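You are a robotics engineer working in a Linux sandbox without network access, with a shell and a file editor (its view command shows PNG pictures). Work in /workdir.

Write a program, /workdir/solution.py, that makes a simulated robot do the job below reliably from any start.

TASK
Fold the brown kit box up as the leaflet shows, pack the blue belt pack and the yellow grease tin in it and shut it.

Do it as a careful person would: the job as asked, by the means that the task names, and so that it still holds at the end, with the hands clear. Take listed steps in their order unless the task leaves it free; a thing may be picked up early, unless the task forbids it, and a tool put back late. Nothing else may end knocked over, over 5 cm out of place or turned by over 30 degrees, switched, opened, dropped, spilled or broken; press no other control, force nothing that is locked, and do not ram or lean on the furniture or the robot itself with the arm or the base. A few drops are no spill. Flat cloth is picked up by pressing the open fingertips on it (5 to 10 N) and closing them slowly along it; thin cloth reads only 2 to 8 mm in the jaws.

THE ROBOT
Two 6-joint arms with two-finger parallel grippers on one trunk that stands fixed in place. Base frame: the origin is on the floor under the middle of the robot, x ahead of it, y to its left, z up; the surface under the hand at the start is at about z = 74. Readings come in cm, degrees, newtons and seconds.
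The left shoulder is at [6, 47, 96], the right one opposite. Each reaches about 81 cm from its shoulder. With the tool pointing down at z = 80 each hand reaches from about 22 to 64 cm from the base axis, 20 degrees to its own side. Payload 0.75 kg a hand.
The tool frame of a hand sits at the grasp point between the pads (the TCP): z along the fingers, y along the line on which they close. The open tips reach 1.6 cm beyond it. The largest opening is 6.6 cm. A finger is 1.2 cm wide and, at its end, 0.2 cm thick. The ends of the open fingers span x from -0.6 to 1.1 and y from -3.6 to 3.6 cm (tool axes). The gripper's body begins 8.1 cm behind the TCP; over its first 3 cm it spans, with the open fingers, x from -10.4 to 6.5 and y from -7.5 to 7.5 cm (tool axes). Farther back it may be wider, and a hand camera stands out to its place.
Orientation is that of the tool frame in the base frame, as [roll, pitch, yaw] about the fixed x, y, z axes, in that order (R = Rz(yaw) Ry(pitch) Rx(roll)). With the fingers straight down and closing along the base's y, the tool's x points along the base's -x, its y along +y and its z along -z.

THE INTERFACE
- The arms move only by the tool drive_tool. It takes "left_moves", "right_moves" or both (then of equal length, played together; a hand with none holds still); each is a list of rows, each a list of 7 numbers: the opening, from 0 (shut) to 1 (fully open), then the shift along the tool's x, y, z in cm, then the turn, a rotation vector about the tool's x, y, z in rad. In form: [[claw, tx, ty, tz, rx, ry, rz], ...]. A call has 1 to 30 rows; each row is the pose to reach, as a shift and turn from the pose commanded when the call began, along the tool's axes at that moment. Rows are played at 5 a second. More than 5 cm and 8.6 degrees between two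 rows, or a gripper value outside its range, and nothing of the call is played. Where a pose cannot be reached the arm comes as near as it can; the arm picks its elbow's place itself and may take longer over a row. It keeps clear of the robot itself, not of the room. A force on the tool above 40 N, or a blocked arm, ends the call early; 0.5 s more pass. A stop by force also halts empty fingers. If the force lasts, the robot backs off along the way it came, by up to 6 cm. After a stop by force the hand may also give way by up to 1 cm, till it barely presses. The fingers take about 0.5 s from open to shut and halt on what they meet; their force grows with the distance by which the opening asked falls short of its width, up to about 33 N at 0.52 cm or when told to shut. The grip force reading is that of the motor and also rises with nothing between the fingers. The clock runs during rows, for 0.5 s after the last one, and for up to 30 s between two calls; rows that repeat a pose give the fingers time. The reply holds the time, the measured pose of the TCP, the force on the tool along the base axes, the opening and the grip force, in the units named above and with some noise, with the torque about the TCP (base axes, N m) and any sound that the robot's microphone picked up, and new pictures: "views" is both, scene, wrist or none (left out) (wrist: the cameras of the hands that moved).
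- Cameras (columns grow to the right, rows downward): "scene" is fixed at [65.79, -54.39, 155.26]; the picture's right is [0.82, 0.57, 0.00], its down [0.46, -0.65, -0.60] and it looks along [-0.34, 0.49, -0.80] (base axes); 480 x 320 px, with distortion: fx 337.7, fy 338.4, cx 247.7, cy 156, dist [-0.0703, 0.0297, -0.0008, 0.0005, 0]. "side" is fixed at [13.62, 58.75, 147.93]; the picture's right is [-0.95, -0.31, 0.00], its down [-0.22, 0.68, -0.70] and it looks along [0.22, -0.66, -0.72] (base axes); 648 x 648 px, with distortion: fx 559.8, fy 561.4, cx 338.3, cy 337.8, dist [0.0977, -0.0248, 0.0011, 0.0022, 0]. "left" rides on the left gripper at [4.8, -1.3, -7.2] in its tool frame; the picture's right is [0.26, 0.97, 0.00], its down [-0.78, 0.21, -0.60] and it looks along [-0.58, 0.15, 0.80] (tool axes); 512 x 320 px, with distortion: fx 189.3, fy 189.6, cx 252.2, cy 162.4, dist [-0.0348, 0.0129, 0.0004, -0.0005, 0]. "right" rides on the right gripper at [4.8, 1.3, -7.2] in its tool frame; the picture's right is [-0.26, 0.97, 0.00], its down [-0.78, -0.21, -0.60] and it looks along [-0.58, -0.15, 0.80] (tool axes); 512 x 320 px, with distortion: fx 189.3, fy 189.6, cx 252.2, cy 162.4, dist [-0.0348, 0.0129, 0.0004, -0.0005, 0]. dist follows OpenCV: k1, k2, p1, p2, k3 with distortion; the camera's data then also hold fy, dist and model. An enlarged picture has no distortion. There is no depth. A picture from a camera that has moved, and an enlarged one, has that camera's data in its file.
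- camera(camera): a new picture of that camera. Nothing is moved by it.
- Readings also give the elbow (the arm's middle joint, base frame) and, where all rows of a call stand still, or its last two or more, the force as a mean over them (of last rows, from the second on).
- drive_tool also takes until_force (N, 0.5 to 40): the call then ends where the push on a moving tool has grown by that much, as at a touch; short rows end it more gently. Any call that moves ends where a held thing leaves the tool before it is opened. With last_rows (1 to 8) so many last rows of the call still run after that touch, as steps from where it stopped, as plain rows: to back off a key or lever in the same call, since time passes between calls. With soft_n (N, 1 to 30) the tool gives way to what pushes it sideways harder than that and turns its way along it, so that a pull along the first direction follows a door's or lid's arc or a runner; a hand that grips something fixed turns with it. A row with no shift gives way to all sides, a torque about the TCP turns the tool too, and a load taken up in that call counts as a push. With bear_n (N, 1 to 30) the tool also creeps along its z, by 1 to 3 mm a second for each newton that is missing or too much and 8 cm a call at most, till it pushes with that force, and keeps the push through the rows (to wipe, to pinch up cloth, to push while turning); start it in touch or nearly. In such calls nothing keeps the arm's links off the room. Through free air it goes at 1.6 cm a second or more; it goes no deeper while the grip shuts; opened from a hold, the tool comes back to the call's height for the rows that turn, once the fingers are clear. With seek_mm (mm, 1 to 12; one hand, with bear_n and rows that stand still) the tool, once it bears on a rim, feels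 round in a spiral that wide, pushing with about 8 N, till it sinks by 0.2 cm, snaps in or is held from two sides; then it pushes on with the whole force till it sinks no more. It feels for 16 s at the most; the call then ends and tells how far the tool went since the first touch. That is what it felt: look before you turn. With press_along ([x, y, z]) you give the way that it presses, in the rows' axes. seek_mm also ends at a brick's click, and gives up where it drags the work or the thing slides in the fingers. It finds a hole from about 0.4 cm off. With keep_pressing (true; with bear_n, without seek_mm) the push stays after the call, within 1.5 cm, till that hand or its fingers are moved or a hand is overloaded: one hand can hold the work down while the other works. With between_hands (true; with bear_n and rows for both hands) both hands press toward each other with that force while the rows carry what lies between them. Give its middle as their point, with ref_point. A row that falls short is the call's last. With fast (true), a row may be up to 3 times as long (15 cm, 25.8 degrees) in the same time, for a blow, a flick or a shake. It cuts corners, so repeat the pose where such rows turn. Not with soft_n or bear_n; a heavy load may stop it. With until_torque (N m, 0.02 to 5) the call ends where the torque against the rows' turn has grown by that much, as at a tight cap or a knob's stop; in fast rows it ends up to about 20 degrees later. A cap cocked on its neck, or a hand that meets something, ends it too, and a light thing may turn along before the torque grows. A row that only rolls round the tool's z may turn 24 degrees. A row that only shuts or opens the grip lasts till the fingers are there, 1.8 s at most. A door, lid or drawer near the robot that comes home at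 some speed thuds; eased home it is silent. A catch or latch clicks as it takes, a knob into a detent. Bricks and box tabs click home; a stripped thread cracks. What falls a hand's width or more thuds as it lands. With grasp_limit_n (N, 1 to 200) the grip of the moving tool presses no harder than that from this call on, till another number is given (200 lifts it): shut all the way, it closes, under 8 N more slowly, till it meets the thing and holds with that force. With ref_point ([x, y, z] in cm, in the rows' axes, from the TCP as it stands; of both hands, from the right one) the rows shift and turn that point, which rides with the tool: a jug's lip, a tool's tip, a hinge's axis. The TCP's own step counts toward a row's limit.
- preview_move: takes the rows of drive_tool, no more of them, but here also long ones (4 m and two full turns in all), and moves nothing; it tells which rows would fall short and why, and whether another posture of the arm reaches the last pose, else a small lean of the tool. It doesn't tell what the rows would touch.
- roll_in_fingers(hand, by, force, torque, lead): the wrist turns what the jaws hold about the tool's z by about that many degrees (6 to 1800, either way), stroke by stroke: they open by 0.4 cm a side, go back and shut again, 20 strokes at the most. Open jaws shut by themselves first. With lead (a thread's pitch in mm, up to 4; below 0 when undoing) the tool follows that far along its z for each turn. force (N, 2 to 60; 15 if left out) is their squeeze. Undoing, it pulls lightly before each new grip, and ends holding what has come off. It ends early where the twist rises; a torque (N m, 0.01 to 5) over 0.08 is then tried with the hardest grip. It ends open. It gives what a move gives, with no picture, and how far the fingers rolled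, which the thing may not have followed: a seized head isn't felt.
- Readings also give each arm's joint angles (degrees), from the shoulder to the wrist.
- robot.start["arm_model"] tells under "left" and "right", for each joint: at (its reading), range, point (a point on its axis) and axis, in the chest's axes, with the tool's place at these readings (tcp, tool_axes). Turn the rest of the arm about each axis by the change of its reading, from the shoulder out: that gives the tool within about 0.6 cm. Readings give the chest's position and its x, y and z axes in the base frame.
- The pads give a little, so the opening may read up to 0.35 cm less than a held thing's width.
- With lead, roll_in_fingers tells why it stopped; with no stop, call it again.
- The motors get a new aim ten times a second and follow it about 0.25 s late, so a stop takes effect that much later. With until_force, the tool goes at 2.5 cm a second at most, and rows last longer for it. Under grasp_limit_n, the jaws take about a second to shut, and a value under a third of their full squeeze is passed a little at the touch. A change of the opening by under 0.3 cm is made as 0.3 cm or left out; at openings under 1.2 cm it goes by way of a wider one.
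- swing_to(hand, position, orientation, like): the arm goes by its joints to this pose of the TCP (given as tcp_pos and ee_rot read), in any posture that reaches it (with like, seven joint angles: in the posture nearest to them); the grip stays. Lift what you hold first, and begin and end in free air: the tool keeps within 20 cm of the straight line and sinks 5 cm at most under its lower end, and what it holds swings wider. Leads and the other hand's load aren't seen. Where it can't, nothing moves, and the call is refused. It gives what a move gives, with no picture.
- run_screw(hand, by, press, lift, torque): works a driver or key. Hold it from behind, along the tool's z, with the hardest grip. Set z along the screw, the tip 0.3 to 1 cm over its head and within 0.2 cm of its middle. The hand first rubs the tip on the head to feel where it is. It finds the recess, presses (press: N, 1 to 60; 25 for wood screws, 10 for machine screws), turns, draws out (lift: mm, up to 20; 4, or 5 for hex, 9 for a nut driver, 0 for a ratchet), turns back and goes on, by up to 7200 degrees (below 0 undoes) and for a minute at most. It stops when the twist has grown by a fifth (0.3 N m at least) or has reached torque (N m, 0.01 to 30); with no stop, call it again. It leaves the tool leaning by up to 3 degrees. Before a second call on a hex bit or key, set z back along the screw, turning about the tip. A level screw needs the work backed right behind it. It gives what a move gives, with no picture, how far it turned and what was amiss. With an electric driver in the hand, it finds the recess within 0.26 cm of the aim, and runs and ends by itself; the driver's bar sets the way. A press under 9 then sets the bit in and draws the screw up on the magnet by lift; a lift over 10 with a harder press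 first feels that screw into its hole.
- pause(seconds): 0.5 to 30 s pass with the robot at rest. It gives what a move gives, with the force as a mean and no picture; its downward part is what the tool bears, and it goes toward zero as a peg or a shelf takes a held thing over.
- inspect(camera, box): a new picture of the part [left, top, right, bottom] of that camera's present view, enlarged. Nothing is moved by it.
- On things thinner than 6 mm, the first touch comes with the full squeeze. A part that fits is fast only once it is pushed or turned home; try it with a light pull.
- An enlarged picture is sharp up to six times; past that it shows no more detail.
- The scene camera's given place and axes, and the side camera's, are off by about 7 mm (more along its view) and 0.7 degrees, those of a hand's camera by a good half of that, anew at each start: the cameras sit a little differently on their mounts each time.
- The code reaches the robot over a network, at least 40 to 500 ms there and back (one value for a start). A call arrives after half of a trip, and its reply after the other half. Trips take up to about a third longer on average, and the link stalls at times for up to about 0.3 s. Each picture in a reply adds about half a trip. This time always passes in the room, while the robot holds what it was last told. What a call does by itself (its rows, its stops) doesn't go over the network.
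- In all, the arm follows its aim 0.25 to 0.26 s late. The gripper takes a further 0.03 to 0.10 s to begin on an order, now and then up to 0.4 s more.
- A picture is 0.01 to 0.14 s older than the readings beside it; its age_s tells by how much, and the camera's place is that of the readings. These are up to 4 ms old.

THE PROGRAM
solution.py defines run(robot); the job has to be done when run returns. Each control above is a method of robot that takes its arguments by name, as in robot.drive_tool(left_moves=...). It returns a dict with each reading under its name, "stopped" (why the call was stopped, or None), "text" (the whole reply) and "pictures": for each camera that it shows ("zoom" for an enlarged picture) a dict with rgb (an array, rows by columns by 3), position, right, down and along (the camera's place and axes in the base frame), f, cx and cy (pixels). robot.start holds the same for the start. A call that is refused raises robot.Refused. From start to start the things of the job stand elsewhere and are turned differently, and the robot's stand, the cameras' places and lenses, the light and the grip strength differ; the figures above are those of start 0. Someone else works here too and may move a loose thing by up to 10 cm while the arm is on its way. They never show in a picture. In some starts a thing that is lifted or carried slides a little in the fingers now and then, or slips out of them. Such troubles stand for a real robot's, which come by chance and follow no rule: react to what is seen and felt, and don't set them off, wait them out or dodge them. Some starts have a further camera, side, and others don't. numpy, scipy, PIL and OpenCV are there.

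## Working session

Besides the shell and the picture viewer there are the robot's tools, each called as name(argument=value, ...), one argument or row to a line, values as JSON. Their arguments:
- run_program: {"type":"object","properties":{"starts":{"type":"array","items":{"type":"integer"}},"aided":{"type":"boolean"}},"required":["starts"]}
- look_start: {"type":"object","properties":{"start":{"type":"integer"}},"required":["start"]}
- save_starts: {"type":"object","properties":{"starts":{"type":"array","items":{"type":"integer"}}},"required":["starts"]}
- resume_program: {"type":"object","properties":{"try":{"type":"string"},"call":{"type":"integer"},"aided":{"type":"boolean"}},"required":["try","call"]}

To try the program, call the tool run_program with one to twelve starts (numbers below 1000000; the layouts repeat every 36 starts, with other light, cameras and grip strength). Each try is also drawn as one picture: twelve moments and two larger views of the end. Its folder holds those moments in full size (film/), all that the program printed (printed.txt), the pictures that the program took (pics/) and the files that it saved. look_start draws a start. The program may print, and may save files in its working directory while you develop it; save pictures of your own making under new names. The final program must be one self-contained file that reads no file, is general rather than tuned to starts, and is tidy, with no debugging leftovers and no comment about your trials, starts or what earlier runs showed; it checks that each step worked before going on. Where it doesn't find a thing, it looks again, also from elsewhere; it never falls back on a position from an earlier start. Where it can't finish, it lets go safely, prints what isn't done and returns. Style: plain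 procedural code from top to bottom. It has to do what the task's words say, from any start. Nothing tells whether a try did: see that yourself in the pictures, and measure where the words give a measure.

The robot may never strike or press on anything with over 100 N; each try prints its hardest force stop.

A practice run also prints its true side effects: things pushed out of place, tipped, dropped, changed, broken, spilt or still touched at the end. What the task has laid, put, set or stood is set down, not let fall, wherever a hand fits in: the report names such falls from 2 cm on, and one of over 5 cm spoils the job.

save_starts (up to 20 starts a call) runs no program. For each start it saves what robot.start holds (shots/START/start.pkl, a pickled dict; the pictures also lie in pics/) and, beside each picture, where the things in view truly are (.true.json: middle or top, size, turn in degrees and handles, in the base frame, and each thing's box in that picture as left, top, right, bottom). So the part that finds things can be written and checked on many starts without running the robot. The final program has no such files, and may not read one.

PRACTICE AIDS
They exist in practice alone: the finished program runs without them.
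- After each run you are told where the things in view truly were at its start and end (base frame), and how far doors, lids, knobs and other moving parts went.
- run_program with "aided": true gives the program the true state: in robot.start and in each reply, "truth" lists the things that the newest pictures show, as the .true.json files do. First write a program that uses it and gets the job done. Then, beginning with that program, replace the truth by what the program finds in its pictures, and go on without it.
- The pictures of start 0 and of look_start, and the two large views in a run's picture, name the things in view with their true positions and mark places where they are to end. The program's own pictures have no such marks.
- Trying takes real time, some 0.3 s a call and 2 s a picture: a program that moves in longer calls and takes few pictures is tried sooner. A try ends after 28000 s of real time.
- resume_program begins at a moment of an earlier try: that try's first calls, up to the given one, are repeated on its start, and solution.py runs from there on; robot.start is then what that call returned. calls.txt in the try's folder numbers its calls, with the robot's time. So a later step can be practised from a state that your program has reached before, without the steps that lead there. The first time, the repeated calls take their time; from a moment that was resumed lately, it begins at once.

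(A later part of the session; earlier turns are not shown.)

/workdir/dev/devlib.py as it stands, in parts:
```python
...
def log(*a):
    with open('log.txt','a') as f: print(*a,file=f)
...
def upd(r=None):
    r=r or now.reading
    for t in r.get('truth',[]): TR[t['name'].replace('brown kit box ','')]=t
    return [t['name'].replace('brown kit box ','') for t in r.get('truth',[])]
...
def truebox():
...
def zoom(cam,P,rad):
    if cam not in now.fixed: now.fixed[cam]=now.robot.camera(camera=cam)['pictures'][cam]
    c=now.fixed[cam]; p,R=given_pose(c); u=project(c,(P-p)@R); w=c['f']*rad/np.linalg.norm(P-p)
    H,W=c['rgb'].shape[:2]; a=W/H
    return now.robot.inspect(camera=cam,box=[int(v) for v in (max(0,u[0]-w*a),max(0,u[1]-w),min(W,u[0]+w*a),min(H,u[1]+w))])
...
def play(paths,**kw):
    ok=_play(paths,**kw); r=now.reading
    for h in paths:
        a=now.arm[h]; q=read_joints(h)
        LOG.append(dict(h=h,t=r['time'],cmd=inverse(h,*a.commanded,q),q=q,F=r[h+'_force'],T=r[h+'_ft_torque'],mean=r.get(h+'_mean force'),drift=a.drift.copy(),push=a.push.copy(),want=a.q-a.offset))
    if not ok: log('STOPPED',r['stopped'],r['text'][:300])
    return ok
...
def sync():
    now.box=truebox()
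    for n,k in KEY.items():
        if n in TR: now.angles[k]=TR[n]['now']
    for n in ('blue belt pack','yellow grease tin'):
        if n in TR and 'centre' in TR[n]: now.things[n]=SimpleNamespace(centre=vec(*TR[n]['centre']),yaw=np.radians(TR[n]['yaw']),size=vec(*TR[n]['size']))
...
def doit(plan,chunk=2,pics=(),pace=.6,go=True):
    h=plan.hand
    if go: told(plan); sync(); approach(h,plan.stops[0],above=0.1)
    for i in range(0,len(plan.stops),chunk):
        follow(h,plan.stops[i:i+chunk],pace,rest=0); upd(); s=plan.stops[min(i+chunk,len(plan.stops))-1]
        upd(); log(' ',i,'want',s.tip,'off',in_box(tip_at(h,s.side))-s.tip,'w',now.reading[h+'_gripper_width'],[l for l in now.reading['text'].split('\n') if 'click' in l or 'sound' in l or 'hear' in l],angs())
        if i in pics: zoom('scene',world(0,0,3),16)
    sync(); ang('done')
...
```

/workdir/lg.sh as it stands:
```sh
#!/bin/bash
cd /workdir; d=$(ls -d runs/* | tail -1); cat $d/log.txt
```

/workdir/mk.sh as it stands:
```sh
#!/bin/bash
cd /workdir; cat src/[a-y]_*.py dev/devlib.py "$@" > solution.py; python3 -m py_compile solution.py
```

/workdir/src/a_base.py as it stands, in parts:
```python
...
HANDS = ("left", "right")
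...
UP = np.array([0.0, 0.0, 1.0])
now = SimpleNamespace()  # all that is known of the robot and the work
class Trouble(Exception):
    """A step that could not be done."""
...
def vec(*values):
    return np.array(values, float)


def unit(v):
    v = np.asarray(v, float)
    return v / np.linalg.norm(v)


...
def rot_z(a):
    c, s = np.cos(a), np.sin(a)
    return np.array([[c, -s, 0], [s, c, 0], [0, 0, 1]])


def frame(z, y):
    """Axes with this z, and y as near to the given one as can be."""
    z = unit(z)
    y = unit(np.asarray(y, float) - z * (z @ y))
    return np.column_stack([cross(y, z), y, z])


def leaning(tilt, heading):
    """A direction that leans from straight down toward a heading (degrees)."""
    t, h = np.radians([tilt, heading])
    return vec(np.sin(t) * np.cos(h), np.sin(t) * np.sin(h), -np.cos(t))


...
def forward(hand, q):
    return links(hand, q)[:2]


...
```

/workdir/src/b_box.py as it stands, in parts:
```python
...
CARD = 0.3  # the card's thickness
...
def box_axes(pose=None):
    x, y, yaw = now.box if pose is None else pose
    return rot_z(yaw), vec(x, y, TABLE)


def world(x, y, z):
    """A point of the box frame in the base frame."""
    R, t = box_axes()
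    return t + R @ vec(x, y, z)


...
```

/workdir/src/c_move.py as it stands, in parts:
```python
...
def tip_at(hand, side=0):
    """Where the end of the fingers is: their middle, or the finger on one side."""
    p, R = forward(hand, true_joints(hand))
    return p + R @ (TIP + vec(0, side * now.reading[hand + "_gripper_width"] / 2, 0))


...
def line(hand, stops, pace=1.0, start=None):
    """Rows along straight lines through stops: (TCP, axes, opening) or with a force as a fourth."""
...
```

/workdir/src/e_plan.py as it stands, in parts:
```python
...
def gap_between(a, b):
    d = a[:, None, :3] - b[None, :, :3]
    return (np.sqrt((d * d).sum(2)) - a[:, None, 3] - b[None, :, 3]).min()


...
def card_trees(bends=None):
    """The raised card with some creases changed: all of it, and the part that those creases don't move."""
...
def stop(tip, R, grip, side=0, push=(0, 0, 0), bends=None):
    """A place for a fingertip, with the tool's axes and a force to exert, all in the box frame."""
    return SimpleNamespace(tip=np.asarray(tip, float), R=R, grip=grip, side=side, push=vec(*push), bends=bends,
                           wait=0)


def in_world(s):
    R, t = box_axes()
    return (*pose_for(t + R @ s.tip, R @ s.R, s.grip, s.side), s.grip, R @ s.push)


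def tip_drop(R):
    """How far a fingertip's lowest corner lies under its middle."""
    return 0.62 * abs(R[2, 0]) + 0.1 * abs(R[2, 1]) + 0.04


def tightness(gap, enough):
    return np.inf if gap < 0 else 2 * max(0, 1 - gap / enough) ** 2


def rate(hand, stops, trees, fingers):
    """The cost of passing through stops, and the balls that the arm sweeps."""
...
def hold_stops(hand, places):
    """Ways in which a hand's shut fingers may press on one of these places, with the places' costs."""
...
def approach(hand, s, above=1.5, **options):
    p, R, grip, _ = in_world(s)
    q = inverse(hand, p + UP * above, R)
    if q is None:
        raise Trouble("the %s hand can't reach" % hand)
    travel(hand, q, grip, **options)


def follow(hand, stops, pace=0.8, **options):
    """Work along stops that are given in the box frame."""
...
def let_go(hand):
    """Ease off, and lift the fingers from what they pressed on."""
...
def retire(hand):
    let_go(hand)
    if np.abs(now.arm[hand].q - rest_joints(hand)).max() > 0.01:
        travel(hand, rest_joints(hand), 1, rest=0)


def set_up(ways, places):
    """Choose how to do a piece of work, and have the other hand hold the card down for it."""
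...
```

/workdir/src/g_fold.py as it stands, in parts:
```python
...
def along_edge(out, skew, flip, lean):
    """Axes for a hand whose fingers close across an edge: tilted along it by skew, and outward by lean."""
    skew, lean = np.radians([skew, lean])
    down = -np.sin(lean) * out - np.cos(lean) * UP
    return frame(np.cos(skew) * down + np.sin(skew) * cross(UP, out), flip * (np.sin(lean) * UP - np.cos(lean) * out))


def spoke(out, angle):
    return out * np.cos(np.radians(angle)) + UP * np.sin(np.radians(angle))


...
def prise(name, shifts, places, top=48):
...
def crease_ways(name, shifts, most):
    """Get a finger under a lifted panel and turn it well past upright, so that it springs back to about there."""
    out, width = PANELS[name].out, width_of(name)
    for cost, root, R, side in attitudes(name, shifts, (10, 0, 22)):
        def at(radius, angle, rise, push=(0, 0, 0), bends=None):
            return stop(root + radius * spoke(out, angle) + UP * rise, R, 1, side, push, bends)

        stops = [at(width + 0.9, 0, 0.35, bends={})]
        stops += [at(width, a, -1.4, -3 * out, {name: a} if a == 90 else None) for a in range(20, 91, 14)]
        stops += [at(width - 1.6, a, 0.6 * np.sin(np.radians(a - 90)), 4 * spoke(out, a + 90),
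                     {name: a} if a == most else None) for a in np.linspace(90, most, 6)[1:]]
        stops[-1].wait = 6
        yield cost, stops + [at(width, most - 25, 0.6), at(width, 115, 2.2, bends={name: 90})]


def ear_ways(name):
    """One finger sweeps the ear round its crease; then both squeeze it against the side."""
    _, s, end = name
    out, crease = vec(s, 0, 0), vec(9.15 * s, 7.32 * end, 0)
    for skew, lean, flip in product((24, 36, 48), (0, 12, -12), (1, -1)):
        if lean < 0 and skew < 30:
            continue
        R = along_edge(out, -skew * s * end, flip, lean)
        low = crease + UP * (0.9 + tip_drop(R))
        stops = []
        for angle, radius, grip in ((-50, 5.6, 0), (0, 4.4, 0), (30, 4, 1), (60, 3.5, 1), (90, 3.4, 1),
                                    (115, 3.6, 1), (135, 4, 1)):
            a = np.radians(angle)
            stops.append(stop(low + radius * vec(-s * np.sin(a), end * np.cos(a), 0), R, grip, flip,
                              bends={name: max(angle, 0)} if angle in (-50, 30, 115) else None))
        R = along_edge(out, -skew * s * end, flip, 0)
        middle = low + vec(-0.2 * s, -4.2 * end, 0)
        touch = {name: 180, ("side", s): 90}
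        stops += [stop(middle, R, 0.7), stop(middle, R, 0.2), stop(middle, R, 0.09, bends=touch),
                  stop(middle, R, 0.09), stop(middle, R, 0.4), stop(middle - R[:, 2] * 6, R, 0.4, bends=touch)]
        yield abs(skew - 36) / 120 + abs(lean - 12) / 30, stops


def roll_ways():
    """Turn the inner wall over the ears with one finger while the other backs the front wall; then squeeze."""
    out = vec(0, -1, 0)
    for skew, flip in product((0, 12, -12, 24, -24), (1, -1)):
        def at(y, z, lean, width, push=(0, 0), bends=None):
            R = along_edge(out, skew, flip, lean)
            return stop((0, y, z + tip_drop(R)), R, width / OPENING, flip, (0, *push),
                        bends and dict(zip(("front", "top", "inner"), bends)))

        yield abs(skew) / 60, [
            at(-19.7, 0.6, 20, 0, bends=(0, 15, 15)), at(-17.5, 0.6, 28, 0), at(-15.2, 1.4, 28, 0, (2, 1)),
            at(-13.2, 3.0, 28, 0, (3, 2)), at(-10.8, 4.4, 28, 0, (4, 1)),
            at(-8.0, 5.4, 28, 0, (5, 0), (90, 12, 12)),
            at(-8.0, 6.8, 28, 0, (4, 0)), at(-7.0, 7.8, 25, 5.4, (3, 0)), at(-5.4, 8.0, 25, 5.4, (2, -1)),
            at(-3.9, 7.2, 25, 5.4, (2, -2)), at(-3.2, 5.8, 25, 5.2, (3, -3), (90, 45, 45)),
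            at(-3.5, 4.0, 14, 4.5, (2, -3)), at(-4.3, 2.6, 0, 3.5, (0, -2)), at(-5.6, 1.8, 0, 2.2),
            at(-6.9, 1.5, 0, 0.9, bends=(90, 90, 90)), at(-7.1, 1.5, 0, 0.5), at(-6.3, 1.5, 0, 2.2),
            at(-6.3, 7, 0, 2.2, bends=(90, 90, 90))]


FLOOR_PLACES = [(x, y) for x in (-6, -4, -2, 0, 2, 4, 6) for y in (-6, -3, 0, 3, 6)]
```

View /workdir/v/a.png

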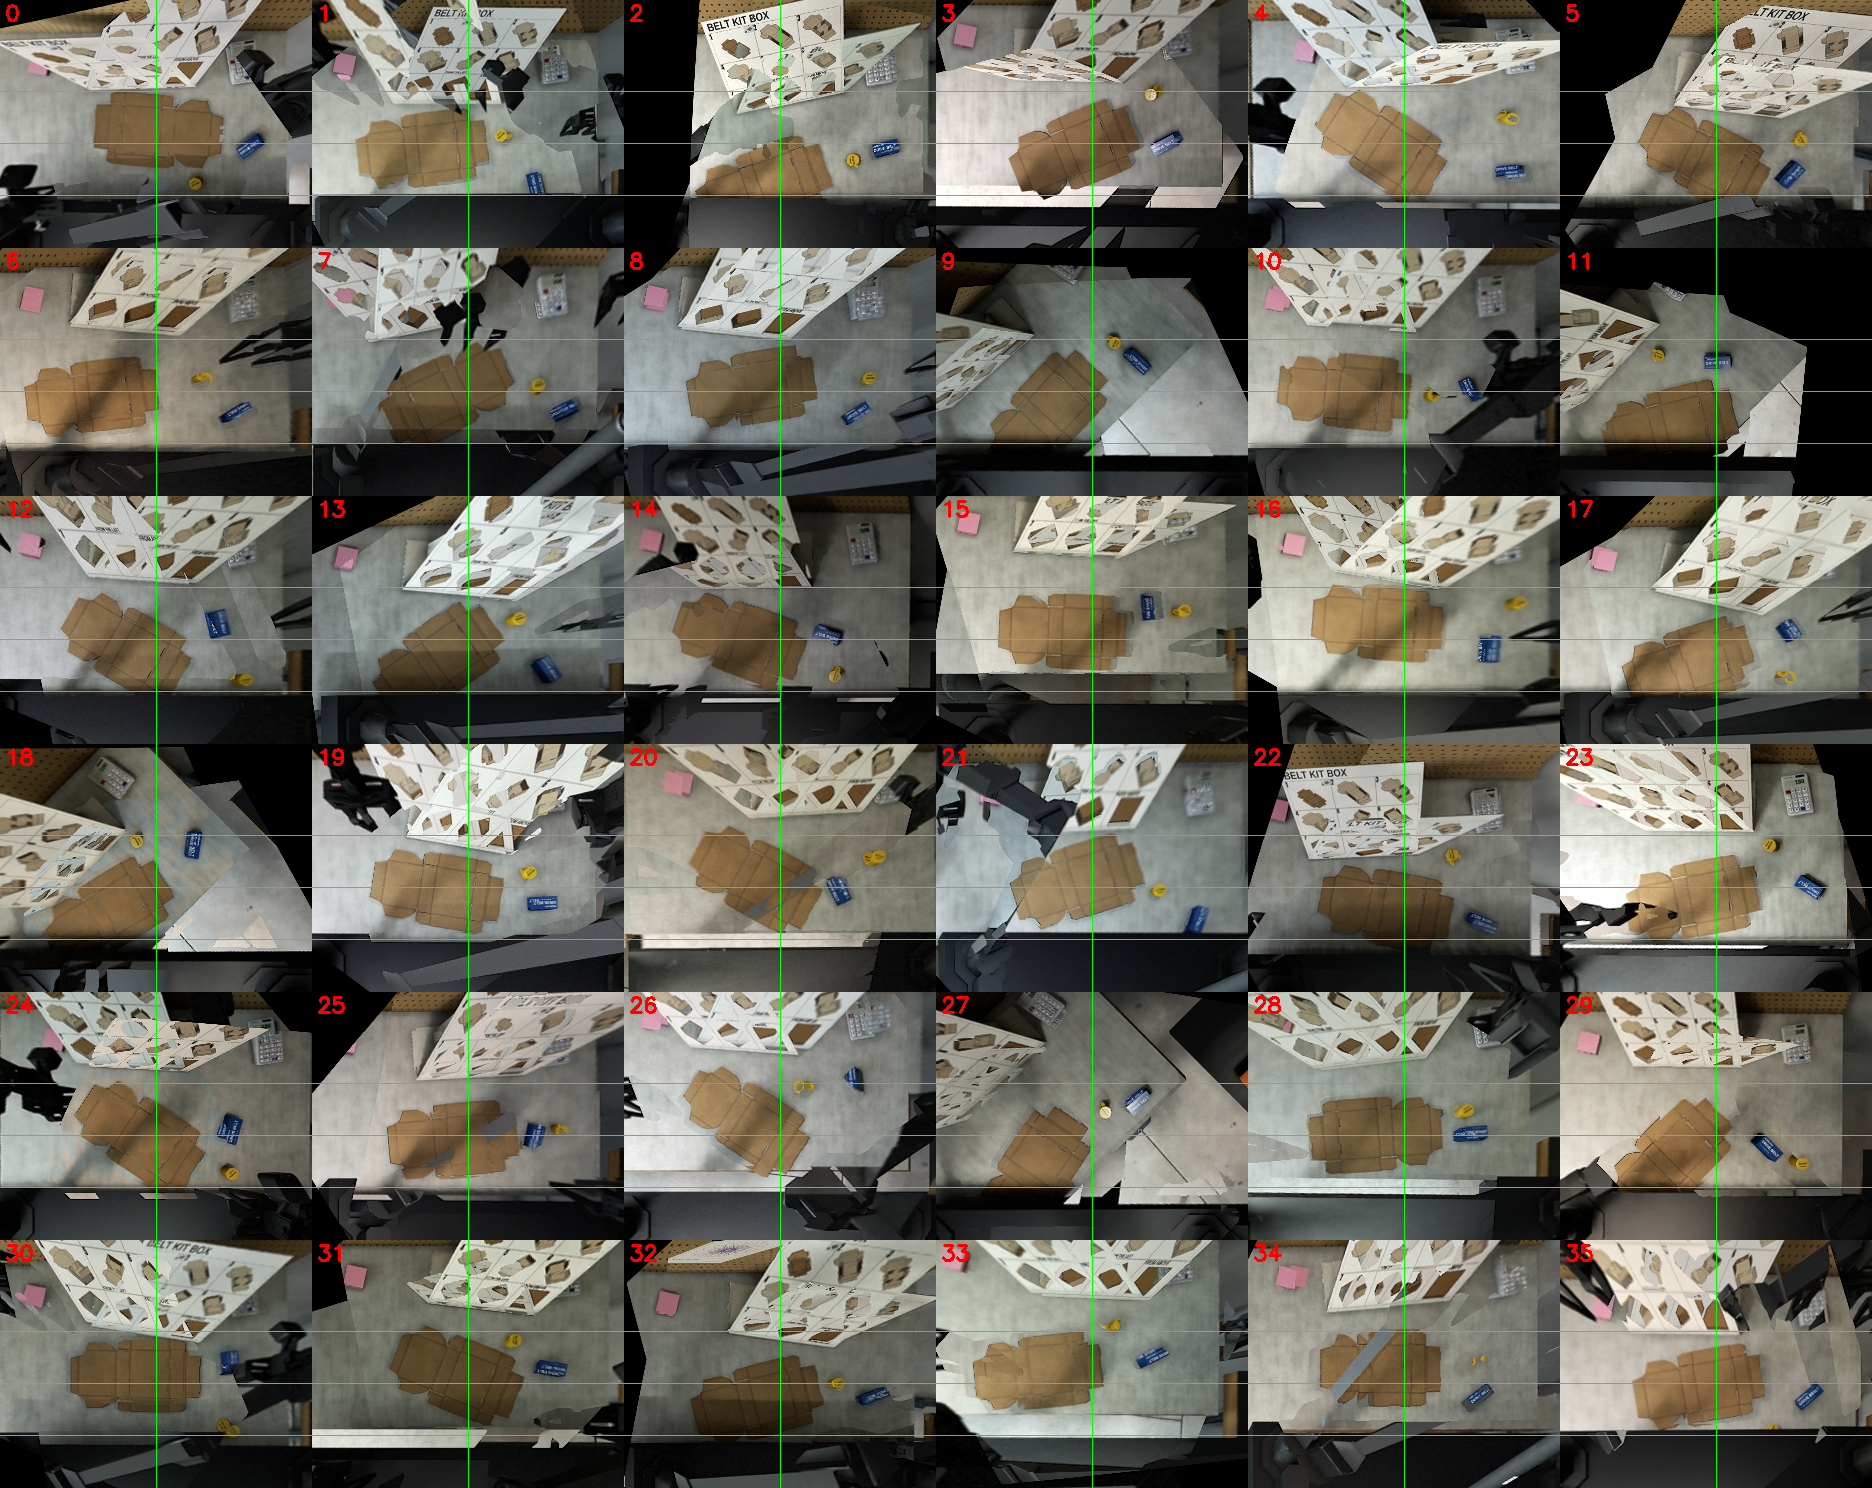

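```bash
cd /workdir; cat > dev/e19.py <<'E'
def exp():
    def tb():
        upd(); b=truebox(); return vec(b[0],b[1],np.degrees(b[2]))
    h='right'
    for name,R,grip,F in (('vert shut',frame(leaning(5,90),vec(0,1,0)),0,8),('vert shut',frame(leaning(5,90),vec(0,1,0)),0,16),('open',frame(leaning(0,90),vec(0,1,0)),1,10),
                          ('tiltx30 shut',frame(leaning(30,90),vec(-1,0,0)),0,10),('tilty30 shut',frame(leaning(30,90),vec(0,1,0)),0,10),('tilty30 open',frame(leaning(30,90),vec(0,1,0)),1,10)):
        sync(); side=0
        if name=='tilty30 open': side=-1
        s=stop((0,0,CARD+tip_drop(R)),R,grip,side)
        approach(h,s); follow(h,[s]); p,Rw,_,_=in_world(s)
        play({h:line(h,[(p,Rw,grip,-F*UP)])})
        for d in (vec(0,4,0),vec(4,0,0),vec(0,-4,0),vec(-4,0,0)):
            b0=tb(); t0=tip_at(h,side); p=p+d
            play({h:line(h,[(p,Rw,grip,-F*UP+0.4*F*unit(d))],0.5)},rest=2)
            log(name,F,d[:2],'tip',(tip_at(h,side)-t0),'box',tb()-b0)
        play({h:line(h,[(p,Rw,grip),(p+2*UP,Rw,grip)])})
    for F in (6,12):
      for da in (-15,15):
        sync(); st={'right':stop((0,-5,.4),frame(leaning(15,90),vec(0,1,0)),0),'left':stop((0,22,.4),frame(leaning(15,-90),vec(0,1,0)),0)}
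        for k in HANDS: approach(k,st[k]); follow(k,[st[k]])
        play({k:line(k,[(*in_world(st[k])[:3],-F*UP)]) for k in HANDS})
        b0=tb(); c=world(0,8,0); paths={}
        for k in HANDS:
            p,Rw,_,_=in_world(st[k]); T=rot_z(np.radians(da)); p1=c+T@(p-c)
            paths[k]=line(k,[(p1,T@Rw,0,-F*UP+0.4*F*unit(p1-p))],0.4)
        play(paths,rest=2); log('turn',F,da,tb()-b0)
        play({k:line(k,[(forward(k,now.arm[k].q)[0]+2*UP,forward(k,now.arm[k].q)[1],0)]) for k in HANDS})
E
./mk.sh dev/e19.py
```

```text
(no output)
```

run_program(
  starts=[25],
  aided=true,
)

```text
start 25: the program crashed; ended at 11 s after 6 calls; force stops 0; side effects: kit box is still touched; picture: runs/027_start25/film.png
truly, at the start (base frame, cm): brown kit box middle [39.1, 0.1, 74.1], turned 5.0 degrees; blue belt pack middle [40.2, -23.3, 75.0], turned -13.0 degrees; brown kit box inside top [39.1, 0.2, 74.3], turned 5.0 degrees; yellow grease tin middle [42.7, -32.7, 75.0], turned 32.0 degrees; brown kit box back wall middle [38.2, 10.3, 74.1], turned to -0.0 degrees (shut 90.0, open 0.0); brown kit box left side middle [27.4, -1.0, 74.1], turned to 0.0 degrees (shut 90.0, open 0.0); brown kit box left back ear middle [26.4, 9.2, 74.1], turned to 0.0 degrees (shut 90.0, open 0.0); brown kit box front wall middle [40.1, -10.2, 74.1], turned to -0.0 degrees (shut 90.0, open 0.0); brown kit box lid middle [37.3, 20.1, 74.1], turned to 0.0 degrees (shut 90.0, open 0.0); brown kit box right side middle [50.9, 1.2, 74.1], turned to 0.0 degrees (shut 90.0, open 0.0); brown kit box right back ear middle [49.9, 11.4, 74.1], turned to 0.0 degrees (shut 90.0, open 0.0); brown kit box left front ear middle [28.3, -11.2, 74.1], turned to -0.0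 degrees (shut 90.0, open 0.0); brown kit box left lid wing middle [26.5, 19.4, 74.1], turned to 0.0 degrees (shut 90.0, open 0.0); brown kit box wall top middle [40.4, -13.2, 74.1], turned to -0.0 degrees (shut 90.0, open 0.0); brown kit box inner wall middle [40.6, -16.1, 74.1], turned to -0.0 degrees (shut 90.0, open 0.0); brown kit box right lid wing middle [47.9, 21.4, 74.1], turned to 0.0 degrees (shut 90.0, open 0.0)
truly, at the end (base frame, cm): brown kit box middle [39.8, 3.2, 74.1], turned 5.0 degrees; blue belt pack middle [40.2, -23.3, 75.0], turned -13.0 degrees; brown kit box inside top [39.8, 3.4, 74.3], turned 5.0 degrees; yellow grease tin middle [42.7, -32.7, 75.0], turned 32.0 degrees; brown kit box front wall middle [40.8, -7.1, 74.1], turned to 0.0 degrees (shut 90.0, open 0.0); brown kit box back wall middle [38.9, 13.5, 74.1], turned to -0.0 degrees (shut 90.0, open 0.0); brown kit box left side middle [28.1, 2.1, 74.1], turned to 0.0 degrees (shut 90.0, open 0.0); brown kit box right side middle [51.6, 4.3, 74.2], turned to 0.0 degrees (shut 90.0, open 0.0); brown kit box wall top middle [41.0, -10.1, 74.1], turned to 0.0 degrees (shut 90.0, open 0.0); brown kit box left front ear middle [29.0, -8.1, 74.1], turned to 0.0 degrees (shut 90.0, open 0.0); brown kit box left back ear middle [27.1, 12.3, 74.2], turned to 0.1 degrees (shut 90.0, open 0.0); brown kit box right front ear middle [52.5, -5.9, 74.1], turned to 0.0 degrees (shut 90.0, open 0.0); brown kit box right back ear middle [50.6, 14.5, 74.2], turned to 0.1 degrees (shut 90.0, open 0.0); brown kit box inner wall middle [41.3, -13.0, 74.1], turned to -0.0 degrees (shut 90.0, open 0.0); brown kit box lid middle [38.0, 23.2, 74.1], turned to -0.0 degrees (shut 90.0, open 0.0); brown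 kit box left lid wing middle [27.3, 22.6, 74.2], turned to 0.0 degrees (shut 90.0, open 0.0)
truly, parts that move: brown kit box back wall turns from 90 (shut) to 0 (open) degrees: -0 at the start, -0 to -0 on the way, -0 at the end; brown kit box left side turns from 90 (shut) to 0 (open) degrees: 0 at the start, 0 to 0 on the way, 0 at the end; brown kit box left back ear turns from 90 (shut) to 0 (open) degrees: 0 at the start, 0 to 0.1 on the way, 0.1 at the end; brown kit box front wall turns from 90 (shut) to 0 (open) degrees: -0 at the start, -0 to -0 on the way, 0 at the end; brown kit box lid turns from 90 (shut) to 0 (open) degrees: 0 at the start, 0 to 0 on the way, -0 at the end; brown kit box right side turns from 90 (shut) to 0 (open) degrees: 0 at the start, 0 to 0 on the way, 0 at the end; brown kit box right back ear turns from 90 (shut) to 0 (open) degrees: 0 at the start, 0 to 0.1 on the way, 0.1 at the end; brown kit box left front ear turns from 90 (shut) to 0 (open) degrees: -0 at the start, -0 to -0 on the way, 0 at the end
Traceback (most recent call last):
  File "solution.py", line 881, in run
    try: exp()
         ~~~^^
  File "solution.py", line 903, in exp
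    play({h:line(h,[(p,Rw,grip,-F*UP+0.4*F*unit(d))],0.5)},rest=2)
            ~~~~^^^^^^^^^^^^^^^^^^^^^^^^^^^^^^^^^^^^^^^^^
  File "solution.py", line 277, in line
    raise Trouble("the %s hand can't reach" % hand)
<run_path>.Trouble: the right hand can't reach
```

```bash
cd /workdir; ./lg.sh | cut -c1-170
```

```text
[39.1   0.1   0.09]
vert shut 8 [0. 4.] tip [ 0.72  3.24 -0.03] box [0.7  3.1  0.01]
```

```bash
cd /workdir; python3 - <<'E'
s=open('dev/e19.py').read()
i=s.index("for name,R,grip,F in"); j=s.index("        sync(); side=0")
s=s[:i]+"""for name,R,grip,F in (('tiltx25 shut',frame(leaning(25,50),vec(-.77,.64,0)),0,5),('tiltx25 shut',frame(leaning(25,50),vec(-.77,.64,0)),0,12),('tilty25 shut',frame(leaning(25,50),vec(.64,.77,0)),0,8)):
"""+s[j:]
s=s.replace("(vec(0,4,0),vec(4,0,0),vec(0,-4,0),vec(-4,0,0))","(vec(0,-4,0),vec(-4,0,0),vec(0,4,0),vec(4,0,0))").replace("leaning(15,90)","leaning(25,70)").replace("leaning(15,-90)","leaning(15,-70)")
open('dev/e19.py','w').write(s)
E
./mk.sh dev/e19.py
```

```text
(no output)
```

run_program(
  starts=[25],
  aided=true,
)

```text
start 25: the program ran to its end; ended at 102 s after 54 calls; force stops 0; side effects: none; picture: runs/028_start25/film.png
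truly, at the start (base frame, cm): brown kit box middle [39.1, 0.1, 74.1], turned 5.0 degrees; blue belt pack middle [40.2, -23.3, 75.0], turned -13.0 degrees; brown kit box inside top [39.1, 0.2, 74.3], turned 5.0 degrees; yellow grease tin middle [42.7, -32.7, 75.0], turned 32.0 degrees; brown kit box back wall middle [38.2, 10.3, 74.1], turned to -0.0 degrees (shut 90.0, open 0.0); brown kit box left side middle [27.4, -1.0, 74.1], turned to 0.0 degrees (shut 90.0, open 0.0); brown kit box left back ear middle [26.4, 9.2, 74.1], turned to 0.0 degrees (shut 90.0, open 0.0); brown kit box front wall middle [40.1, -10.2, 74.1], turned to -0.0 degrees (shut 90.0, open 0.0); brown kit box lid middle [37.3, 20.1, 74.1], turned to 0.0 degrees (shut 90.0, open 0.0); brown kit box right side middle [50.9, 1.2, 74.1], turned to 0.0 degrees (shut 90.0, open 0.0); brown kit box right back ear middle [49.9, 11.4, 74.1], turned to 0.0 degrees (shut 90.0, open 0.0); brown kit box left front ear middle [28.3, -11.2, 74.1], turned to -0.0 degrees (shut 90.0, open 0.0); brown kit box left lid wing middle [26.5, 19.4, 74.1], turned to 0.0 degrees (shut 90.0, open 0.0); brown kit box wall top middle [40.4, -13.2, 74.1], turned to -0.0 degrees (shut 90.0, open 0.0); brown kit box inner wall middle [40.6, -16.1, 74.1], turned to -0.0 degrees (shut 90.0, open 0.0); brown kit box right lid wing middle [47.9, 21.4, 74.1], turned to 0.0 degrees (shut 90.0, open 0.0)
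truly, at the end (base frame, cm): brown kit box middle [41.1, 3.4, 74.2], turned -1.0 degrees; blue belt pack middle [40.4, -24.5, 75.0], turned -1.0 degrees; brown kit box inside top [41.1, 3.6, 74.3], turned -1.0 degrees; yellow grease tin middle [42.7, -32.7, 75.0], turned 32.0 degrees; brown kit box lid middle [41.4, 23.5, 74.1], turned to -0.0 degrees (shut 90.0, open 0.0); brown kit box front wall middle [40.9, -6.9, 74.2], turned to 0.0 degrees (shut 90.0, open 0.0); brown kit box wall top middle [40.9, -9.9, 74.2], turned to 0.0 degrees (shut 90.0, open 0.0); brown kit box lid flap middle [41.6, 32.9, 74.2], turned to 0.3 degrees (shut 90.0, open 0.0); brown kit box left lid wing middle [30.7, 24.0, 74.2], turned to 0.3 degrees (shut 90.0, open 0.0); brown kit box inner wall middle [40.8, -12.8, 74.2], turned to -0.0 degrees (shut 90.0, open 0.0); brown kit box right front ear middle [52.7, -7.0, 74.2], turned to 0.0 degrees (shut 90.0, open 0.0); brown kit box back wall middle [41.3, 13.7, 74.2], turned to 0.0 degrees (shut 90.0, open 0.0); brown kit box right side middle [52.9, 3.2, 74.2], turned to 0.3 degrees (shut 90.0, open 0.0); brown kit box right lid wing middle [52.2, 23.7, 74.2], turned to 0.3 degrees (shut 90.0, open 0.0); brown kit box left front ear middle [29.1, -6.6, 74.2], turned to 0.1 degrees (shut 90.0, open 0.0); brown kit box left side middle [29.3, 3.6, 74.2], turned to 0.3 degrees (shut 90.0, open 0.0)
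truly, parts that move: brown kit box back wall turns from 90 (shut) to 0 (open) degrees: -0 at the start, -0 to 0.1 on the way, 0 at the end; brown kit box left side turns from 90 (shut) to 0 (open) degrees: 0 at the start, 0 to 0.3 on the way, 0.3 at the end; brown kit box left back ear turns from 90 (shut) to 0 (open) degrees: 0 at the start, 0 to 0.2 on the way, 0.2 at the end; brown kit box front wall turns from 90 (shut) to 0 (open) degrees: -0 at the start, -0 to -0 on the way, 0 at the end; brown kit box lid turns from 90 (shut) to 0 (open) degrees: 0 at the start, -0.1 to 0 on the way, -0 at the end; brown kit box right side turns from 90 (shut) to 0 (open) degrees: 0 at the start, 0 to 0.3 on the way, 0.3 at the end; brown kit box right back ear turns from 90 (shut) to 0 (open) degrees: 0 at the start, 0 to 0.2 on the way, 0.2 at the end; brown kit box left front ear turns from 90 (shut) to 0 (open) degrees: -0 at the start, -0 to 0.1 on the way, 0.1 at the end
```

```bash
cd /workdir; ./lg.sh | cut -c1-170
```

```text
[39.1   0.1   0.09]
tiltx25 shut 5 [ 0. -4.] tip [-0.03 -4.13  0.06] box [ 0.1  -2.5  -0.66]
tiltx25 shut 5 [-4.  0.] tip [-3.89 -0.26 -0.06] box [-2.3   0.   -2.04]
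tiltx25 shut 5 [0. 4.] tip [ 0.21  4.12 -0.01] box [ 0.3   3.1  -0.19]
tiltx25 shut 5 [4. 0.] tip [3.66 0.19 0.02] box [2.2  0.3  1.26]
tiltx25 shut 12 [ 0. -4.] tip [-0.62 -4.09  0.04] box [-0.4  -3.1  -0.31]
tiltx25 shut 12 [-4.  0.] tip [-3.44 -0.49 -0.02] box [-2.9 -0.1 -1.2]
tiltx25 shut 12 [0. 4.] tip [ 0.16  4.37 -0.06] box [ 0.3  4.1 -0.2]
tiltx25 shut 12 [4. 0.] tip [3.07 0.69 0.05] box [2.9  0.7  0.95]
tilty25 shut 8 [ 0. -4.] tip [-0.62 -4.19  0.04] box [-0.4 -3.1 -0.4]
tilty25 shut 8 [-4.  0.] tip [-3.48 -0.26 -0.05] box [-3.   -0.1  -1.52]
tilty25 shut 8 [0. 4.] tip [ 0.09  4.21 -0.02] box [ 0.2   4.   -0.08]
tilty25 shut 8 [4. 0.] tip [3.35 0.47 0.05] box [3.1  0.4  1.31]
turn 6 -15 [-0.4  -0.4  -9.13]
turn 6 15 [1.4  0.4  7.54]
turn 12 -15 [-0.7  -0.3  -9.95]
turn 12 15 [1.2  0.5  8.22]
```

```bash
cd /workdir; python3 - <<'E'
s=open('src/g_fold.py').read()
i=s.index('def ear_ways'); j=s.index('def roll_ways')
s=s[:i]+'''def ear_ways(name):
    """The shut fingers sweep an ear round its crease. They push low down, or the side would fold instead,
    unless the side's other ear is in and props it."""
    _, s, end = name
    crease = vec(9.15 * s, 7.32 * end, 0)
    styles = [(skew, lean, 0.9, 13.4, 140) for skew in (24, 36, 48) for lean in (0, 12)]
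    if now.angles["ear", s, -end] > 60:
        styles += [(skew, lean, 3.0, 14.3, 148) for skew in (0, 18, 36) for lean in (-15, -30)]
    for (skew, lean, height, wide, most), spin in product(styles, range(0, 360, 45)):
        R = along_edge(vec(s, 0, 0), -skew * s * end, 1, lean) @ rot_z(np.radians(spin))
        root = crease + UP * (height + tip_drop(R))

        def at(angle, rise=0, push=0, bends=None):
            a = np.radians(angle)
            return stop(root + vec(-4.1 * s * np.sin(a), 4.1 * end * np.cos(a), rise), R, 0, 0,
                        -push * vec(s * np.cos(a), end * np.sin(a), 0), bends)

        stops = [stop(root + vec((wide - 9.15) * s, 3.8 * end, 0), R, 0, bends={name: -15})]
        stops += [at(a, 0, 1.5, {name: a} if a == 60 else None) for a in range(0, 121, 30)]
        stops += [at(most, 0, 2, {name: 150}), at(105), at(72), at(60, 6.3 - height, bends={name: 85})]
        stops[-4].wait = 3
        yield abs(skew - 36) / 120 + abs(lean - 6) / 60 + (spin % 90) / 450, stops


'''+s[j:]
s=s.replace("0.6 * np.sin(np.radians(a - 90)), 4 * spoke(out, a + 90),","0.6 * np.sin(np.radians(a - 90)), a / 30 * spoke(out, a + 90),")
open('src/g_fold.py','w').write(s)
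E
cat > src/f_shift.py <<'E'
# ---------------------------------------------------------------- sliding the box

DRAG_FORCE = 11


def drag(goal):
    """Both hands press on the card and slide it toward a pose."""
    start = now.box.copy()
    ys = [-5, 0, 5, 10.3, 16, 21, 25] + [-10.3, -16] * (now.angles["front"] < 5)
    places = [(x, y, 0) for x in (-5, 0, 5) for y in ys]
    poses = [start + k * (goal - start) for k in (0, 0.5, 1)]
    options = {}
    trees = card_trees()
    for hand in HANDS:
        options[hand] = []
        for s, cost in hold_stops(hand, places):
            costs, swept = [], []
            for pose in poses:
                now.box = pose
                more, b = rate(hand, [s], [[trees if pose is poses[0] else card_trees_far]], 0)
                costs.append(more); swept.append(b)
                if not np.isfinite(more):
                    break
            now.box = start
            if np.isfinite(max(costs)):
                options[hand].append((cost + max(costs), s, swept))
        options[hand] = sorted(options[hand], key=lambda o: o[0])[:120]
    best = np.inf, None, None
    for (ca, a, sa), (cb, b, sb) in product(options["left"], options["right"]):
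        cost = ca + cb + 25 / (np.linalg.norm(a.tip - b.tip) + 0.1)
        if cost < best[0]:
            cost += tightness(min(gap_between(u, v) for u, v in zip(sa, sb)) - 1.5, 3)
            best = min(best, (cost, a, b), key=lambda o: o[0])
    if not np.isfinite(best[0]):
        raise Trouble("no drag")
    holds = dict(zip(HANDS, best[1:]))
    log('drag',best[0],best[1].tip,best[2].tip)
    for hand in HANDS:
        let_go(hand)
    for hand in HANDS:
        retire(hand)
    for hand in HANDS:
        approach(hand, holds[hand], rest=0)
        follow(hand, [holds[hand]], 0.5, rest=0)
        now.arm[hand].hold = holds[hand]
    paths = {}
    far = max(np.linalg.norm((box_axes(goal)[0] - box_axes(start)[0]) @ s.tip + vec(*(goal - start)[:2], 0)) for s in holds.values())
    for hand, s in holds.items():
        poses = []
        for k in np.linspace(0, 1, int(far / 0.6) + 2):
            now.box = start + k * (goal - start)
            poses.append(in_world(s))
        slide = unit(poses[-1][0] - poses[0][0] + 1e-6)
        paths[hand] = line(hand, [(*poses[0][:3], -DRAG_FORCE * UP)]
                           + [(p, R, 0, DRAG_FORCE * (0.45 * slide - UP)) for p, R, _, _ in poses], 0.9)
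    play(paths, rest=2)
    for hand in HANDS:
        let_go(hand)


card_trees_far = [cKDTree([[0, 0, -99]])] * 2


E
cat > dev/e15.py <<'E'
def exp():
    drag(vec(40.5,2,0)); sync(); log(now.box)
    for s in (1,-1):
        n=('side',s)
        prise(n,(0,-3,3),[(x,y,abs(y)/6) for x,y in FLOOR_PLACES if abs(y)<4],top=48)
        doit(set_up(crease_ways(n,(0,-3,3,-5,5),165),[(x,y,0) for x,y in FLOOR_PLACES]),chunk=6)
    log('MARK',now.reading['time'])
    for e in (-1,1):
      for s in (1,-1):
        doit(set_up(ear_ways(('ear',s,e)),[(x,y,0) for x,y in FLOOR_PLACES]),chunk=2 if e<0 else 7)
    for k in HANDS: retire(k)
    log('MARK',now.reading['time'])
    prise('inner',(0,-2,2),[(x,y,abs(x)/6) for x,y in FLOOR_PLACES if abs(x)<3],top=72)
    log('MARK',now.reading['time'])
    doit(set_up(roll_ways(),[(x,y,abs(x)/6) for x,y in FLOOR_PLACES if y>0]),chunk=1,pics=(5,9,12))
    for k in HANDS: retire(k)
    zoom('scene',world(0,0,3),16)
E
./mk.sh dev/e15.py
```

```text
(no output)
```

run_program(
  starts=[25],
  aided=true,
)

```text
start 25: the program ran to its end; ended at 318 s after 125 calls; force stops 0; side effects: none; picture: runs/029_start25/film.png
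truly, at the start (base frame, cm): brown kit box middle [39.1, 0.1, 74.1], turned 5.0 degrees; blue belt pack middle [40.2, -23.3, 75.0], turned -13.0 degrees; brown kit box inside top [39.1, 0.2, 74.3], turned 5.0 degrees; yellow grease tin middle [42.7, -32.7, 75.0], turned 32.0 degrees; brown kit box back wall middle [38.2, 10.3, 74.1], turned to -0.0 degrees (shut 90.0, open 0.0); brown kit box left side middle [27.4, -1.0, 74.1], turned to 0.0 degrees (shut 90.0, open 0.0); brown kit box left back ear middle [26.4, 9.2, 74.1], turned to 0.0 degrees (shut 90.0, open 0.0); brown kit box front wall middle [40.1, -10.2, 74.1], turned to -0.0 degrees (shut 90.0, open 0.0); brown kit box lid middle [37.3, 20.1, 74.1], turned to 0.0 degrees (shut 90.0, open 0.0); brown kit box right side middle [50.9, 1.2, 74.1], turned to 0.0 degrees (shut 90.0, open 0.0); brown kit box right back ear middle [49.9, 11.4, 74.1], turned to 0.0 degrees (shut 90.0, open 0.0); brown kit box left front ear middle [28.3, -11.2, 74.1], turned to -0.0 degrees (shut 90.0, open 0.0); brown kit box left lid wing middle [26.5, 19.4, 74.1], turned to 0.0 degrees (shut 90.0, open 0.0); brown kit box wall top middle [40.4, -13.2, 74.1], turned to -0.0 degrees (shut 90.0, open 0.0); brown kit box inner wall middle [40.6, -16.1, 74.1], turned to -0.0 degrees (shut 90.0, open 0.0); brown kit box right lid wing middle [47.9, 21.4, 74.1], turned to 0.0 degrees (shut 90.0, open 0.0)
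truly, at the end (base frame, cm): brown kit box middle [40.5, 2.6, 74.2], turned 9.0 degrees; blue belt pack middle [40.2, -23.3, 75.0], turned -13.0 degrees; brown kit box inside top [40.5, 2.8, 74.3], turned 9.0 degrees; yellow grease tin middle [42.7, -32.7, 75.0], turned 32.0 degrees; brown kit box lid flap middle [36.0, 31.8, 74.2], turned to 0.1 degrees (shut 90.0, open 0.0); brown kit box lid middle [37.4, 22.5, 74.2], turned to -0.4 degrees (shut 90.0, open 0.0); brown kit box left lid wing middle [26.8, 21.2, 74.2], turned to 0.1 degrees (shut 90.0, open 0.0); brown kit box right lid wing middle [47.9, 24.5, 74.2], turned to 0.2 degrees (shut 90.0, open 0.0); brown kit box left back ear middle [32.5, 8.9, 77.4], turned to 87.9 degrees (shut 90.0, open 0.0); brown kit box back wall middle [38.9, 12.8, 74.2], turned to 0.3 degrees (shut 90.0, open 0.0); brown kit box inner wall middle [42.9, -12.0, 76.8], turned to 2.0 degrees (shut 90.0, open 0.0); brown kit box right back ear middle [46.2, 11.2, 77.4], turned to 86.0 degrees (shut 90.0, open 0.0); brown kit box wall top middle [42.6, -10.4, 74.4], turned to 53.3 degrees (shut 90.0, open 0.0); brown kit box left front ear middle [34.8, -5.8, 77.4], turned to 86.4 degrees (shut 90.0, open 0.0); brown kit box front wall middle [42.2, -7.6, 74.2], turned to -0.0 degrees (shut 90.0, open 0.0); brown kit box left side middle [30.9, 1.1, 76.7], turned to 75.6 degrees (shut 90.0, open 0.0)
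truly, parts that move: brown kit box back wall turns from 90 (shut) to 0 (open) degrees: -0 at the start, -0.6 to 0.5 on the way, 0.3 at the end; brown kit box left side turns from 90 (shut) to 0 (open) degrees: 0 at the start, 0 to 151 on the way, 75.6 at the end; brown kit box left back ear turns from 90 (shut) to 0 (open) degrees: 0 at the start, -44.5 to 153.7 on the way, 87.9 at the end; brown kit box front wall turns from 90 (shut) to 0 (open) degrees: -0 at the start, -0.1 to 11.2 on the way, -0 at the end; brown kit box lid turns from 90 (shut) to 0 (open) degrees: 0 at the start, -0.6 to 0 on the way, -0.4 at the end; brown kit box right side turns from 90 (shut) to 0 (open) degrees: 0 at the start, 0 to 139.3 on the way, 77.1 at the end; brown kit box right back ear turns from 90 (shut) to 0 (open) degrees: 0 at the start, -9.6 to 151.5 on the way, 86 at the end; brown kit box left front ear turns from 90 (shut) to 0 (open) degrees: -0 at the start, -44.5 to 129.9 on the way, 86.4 at the end
```

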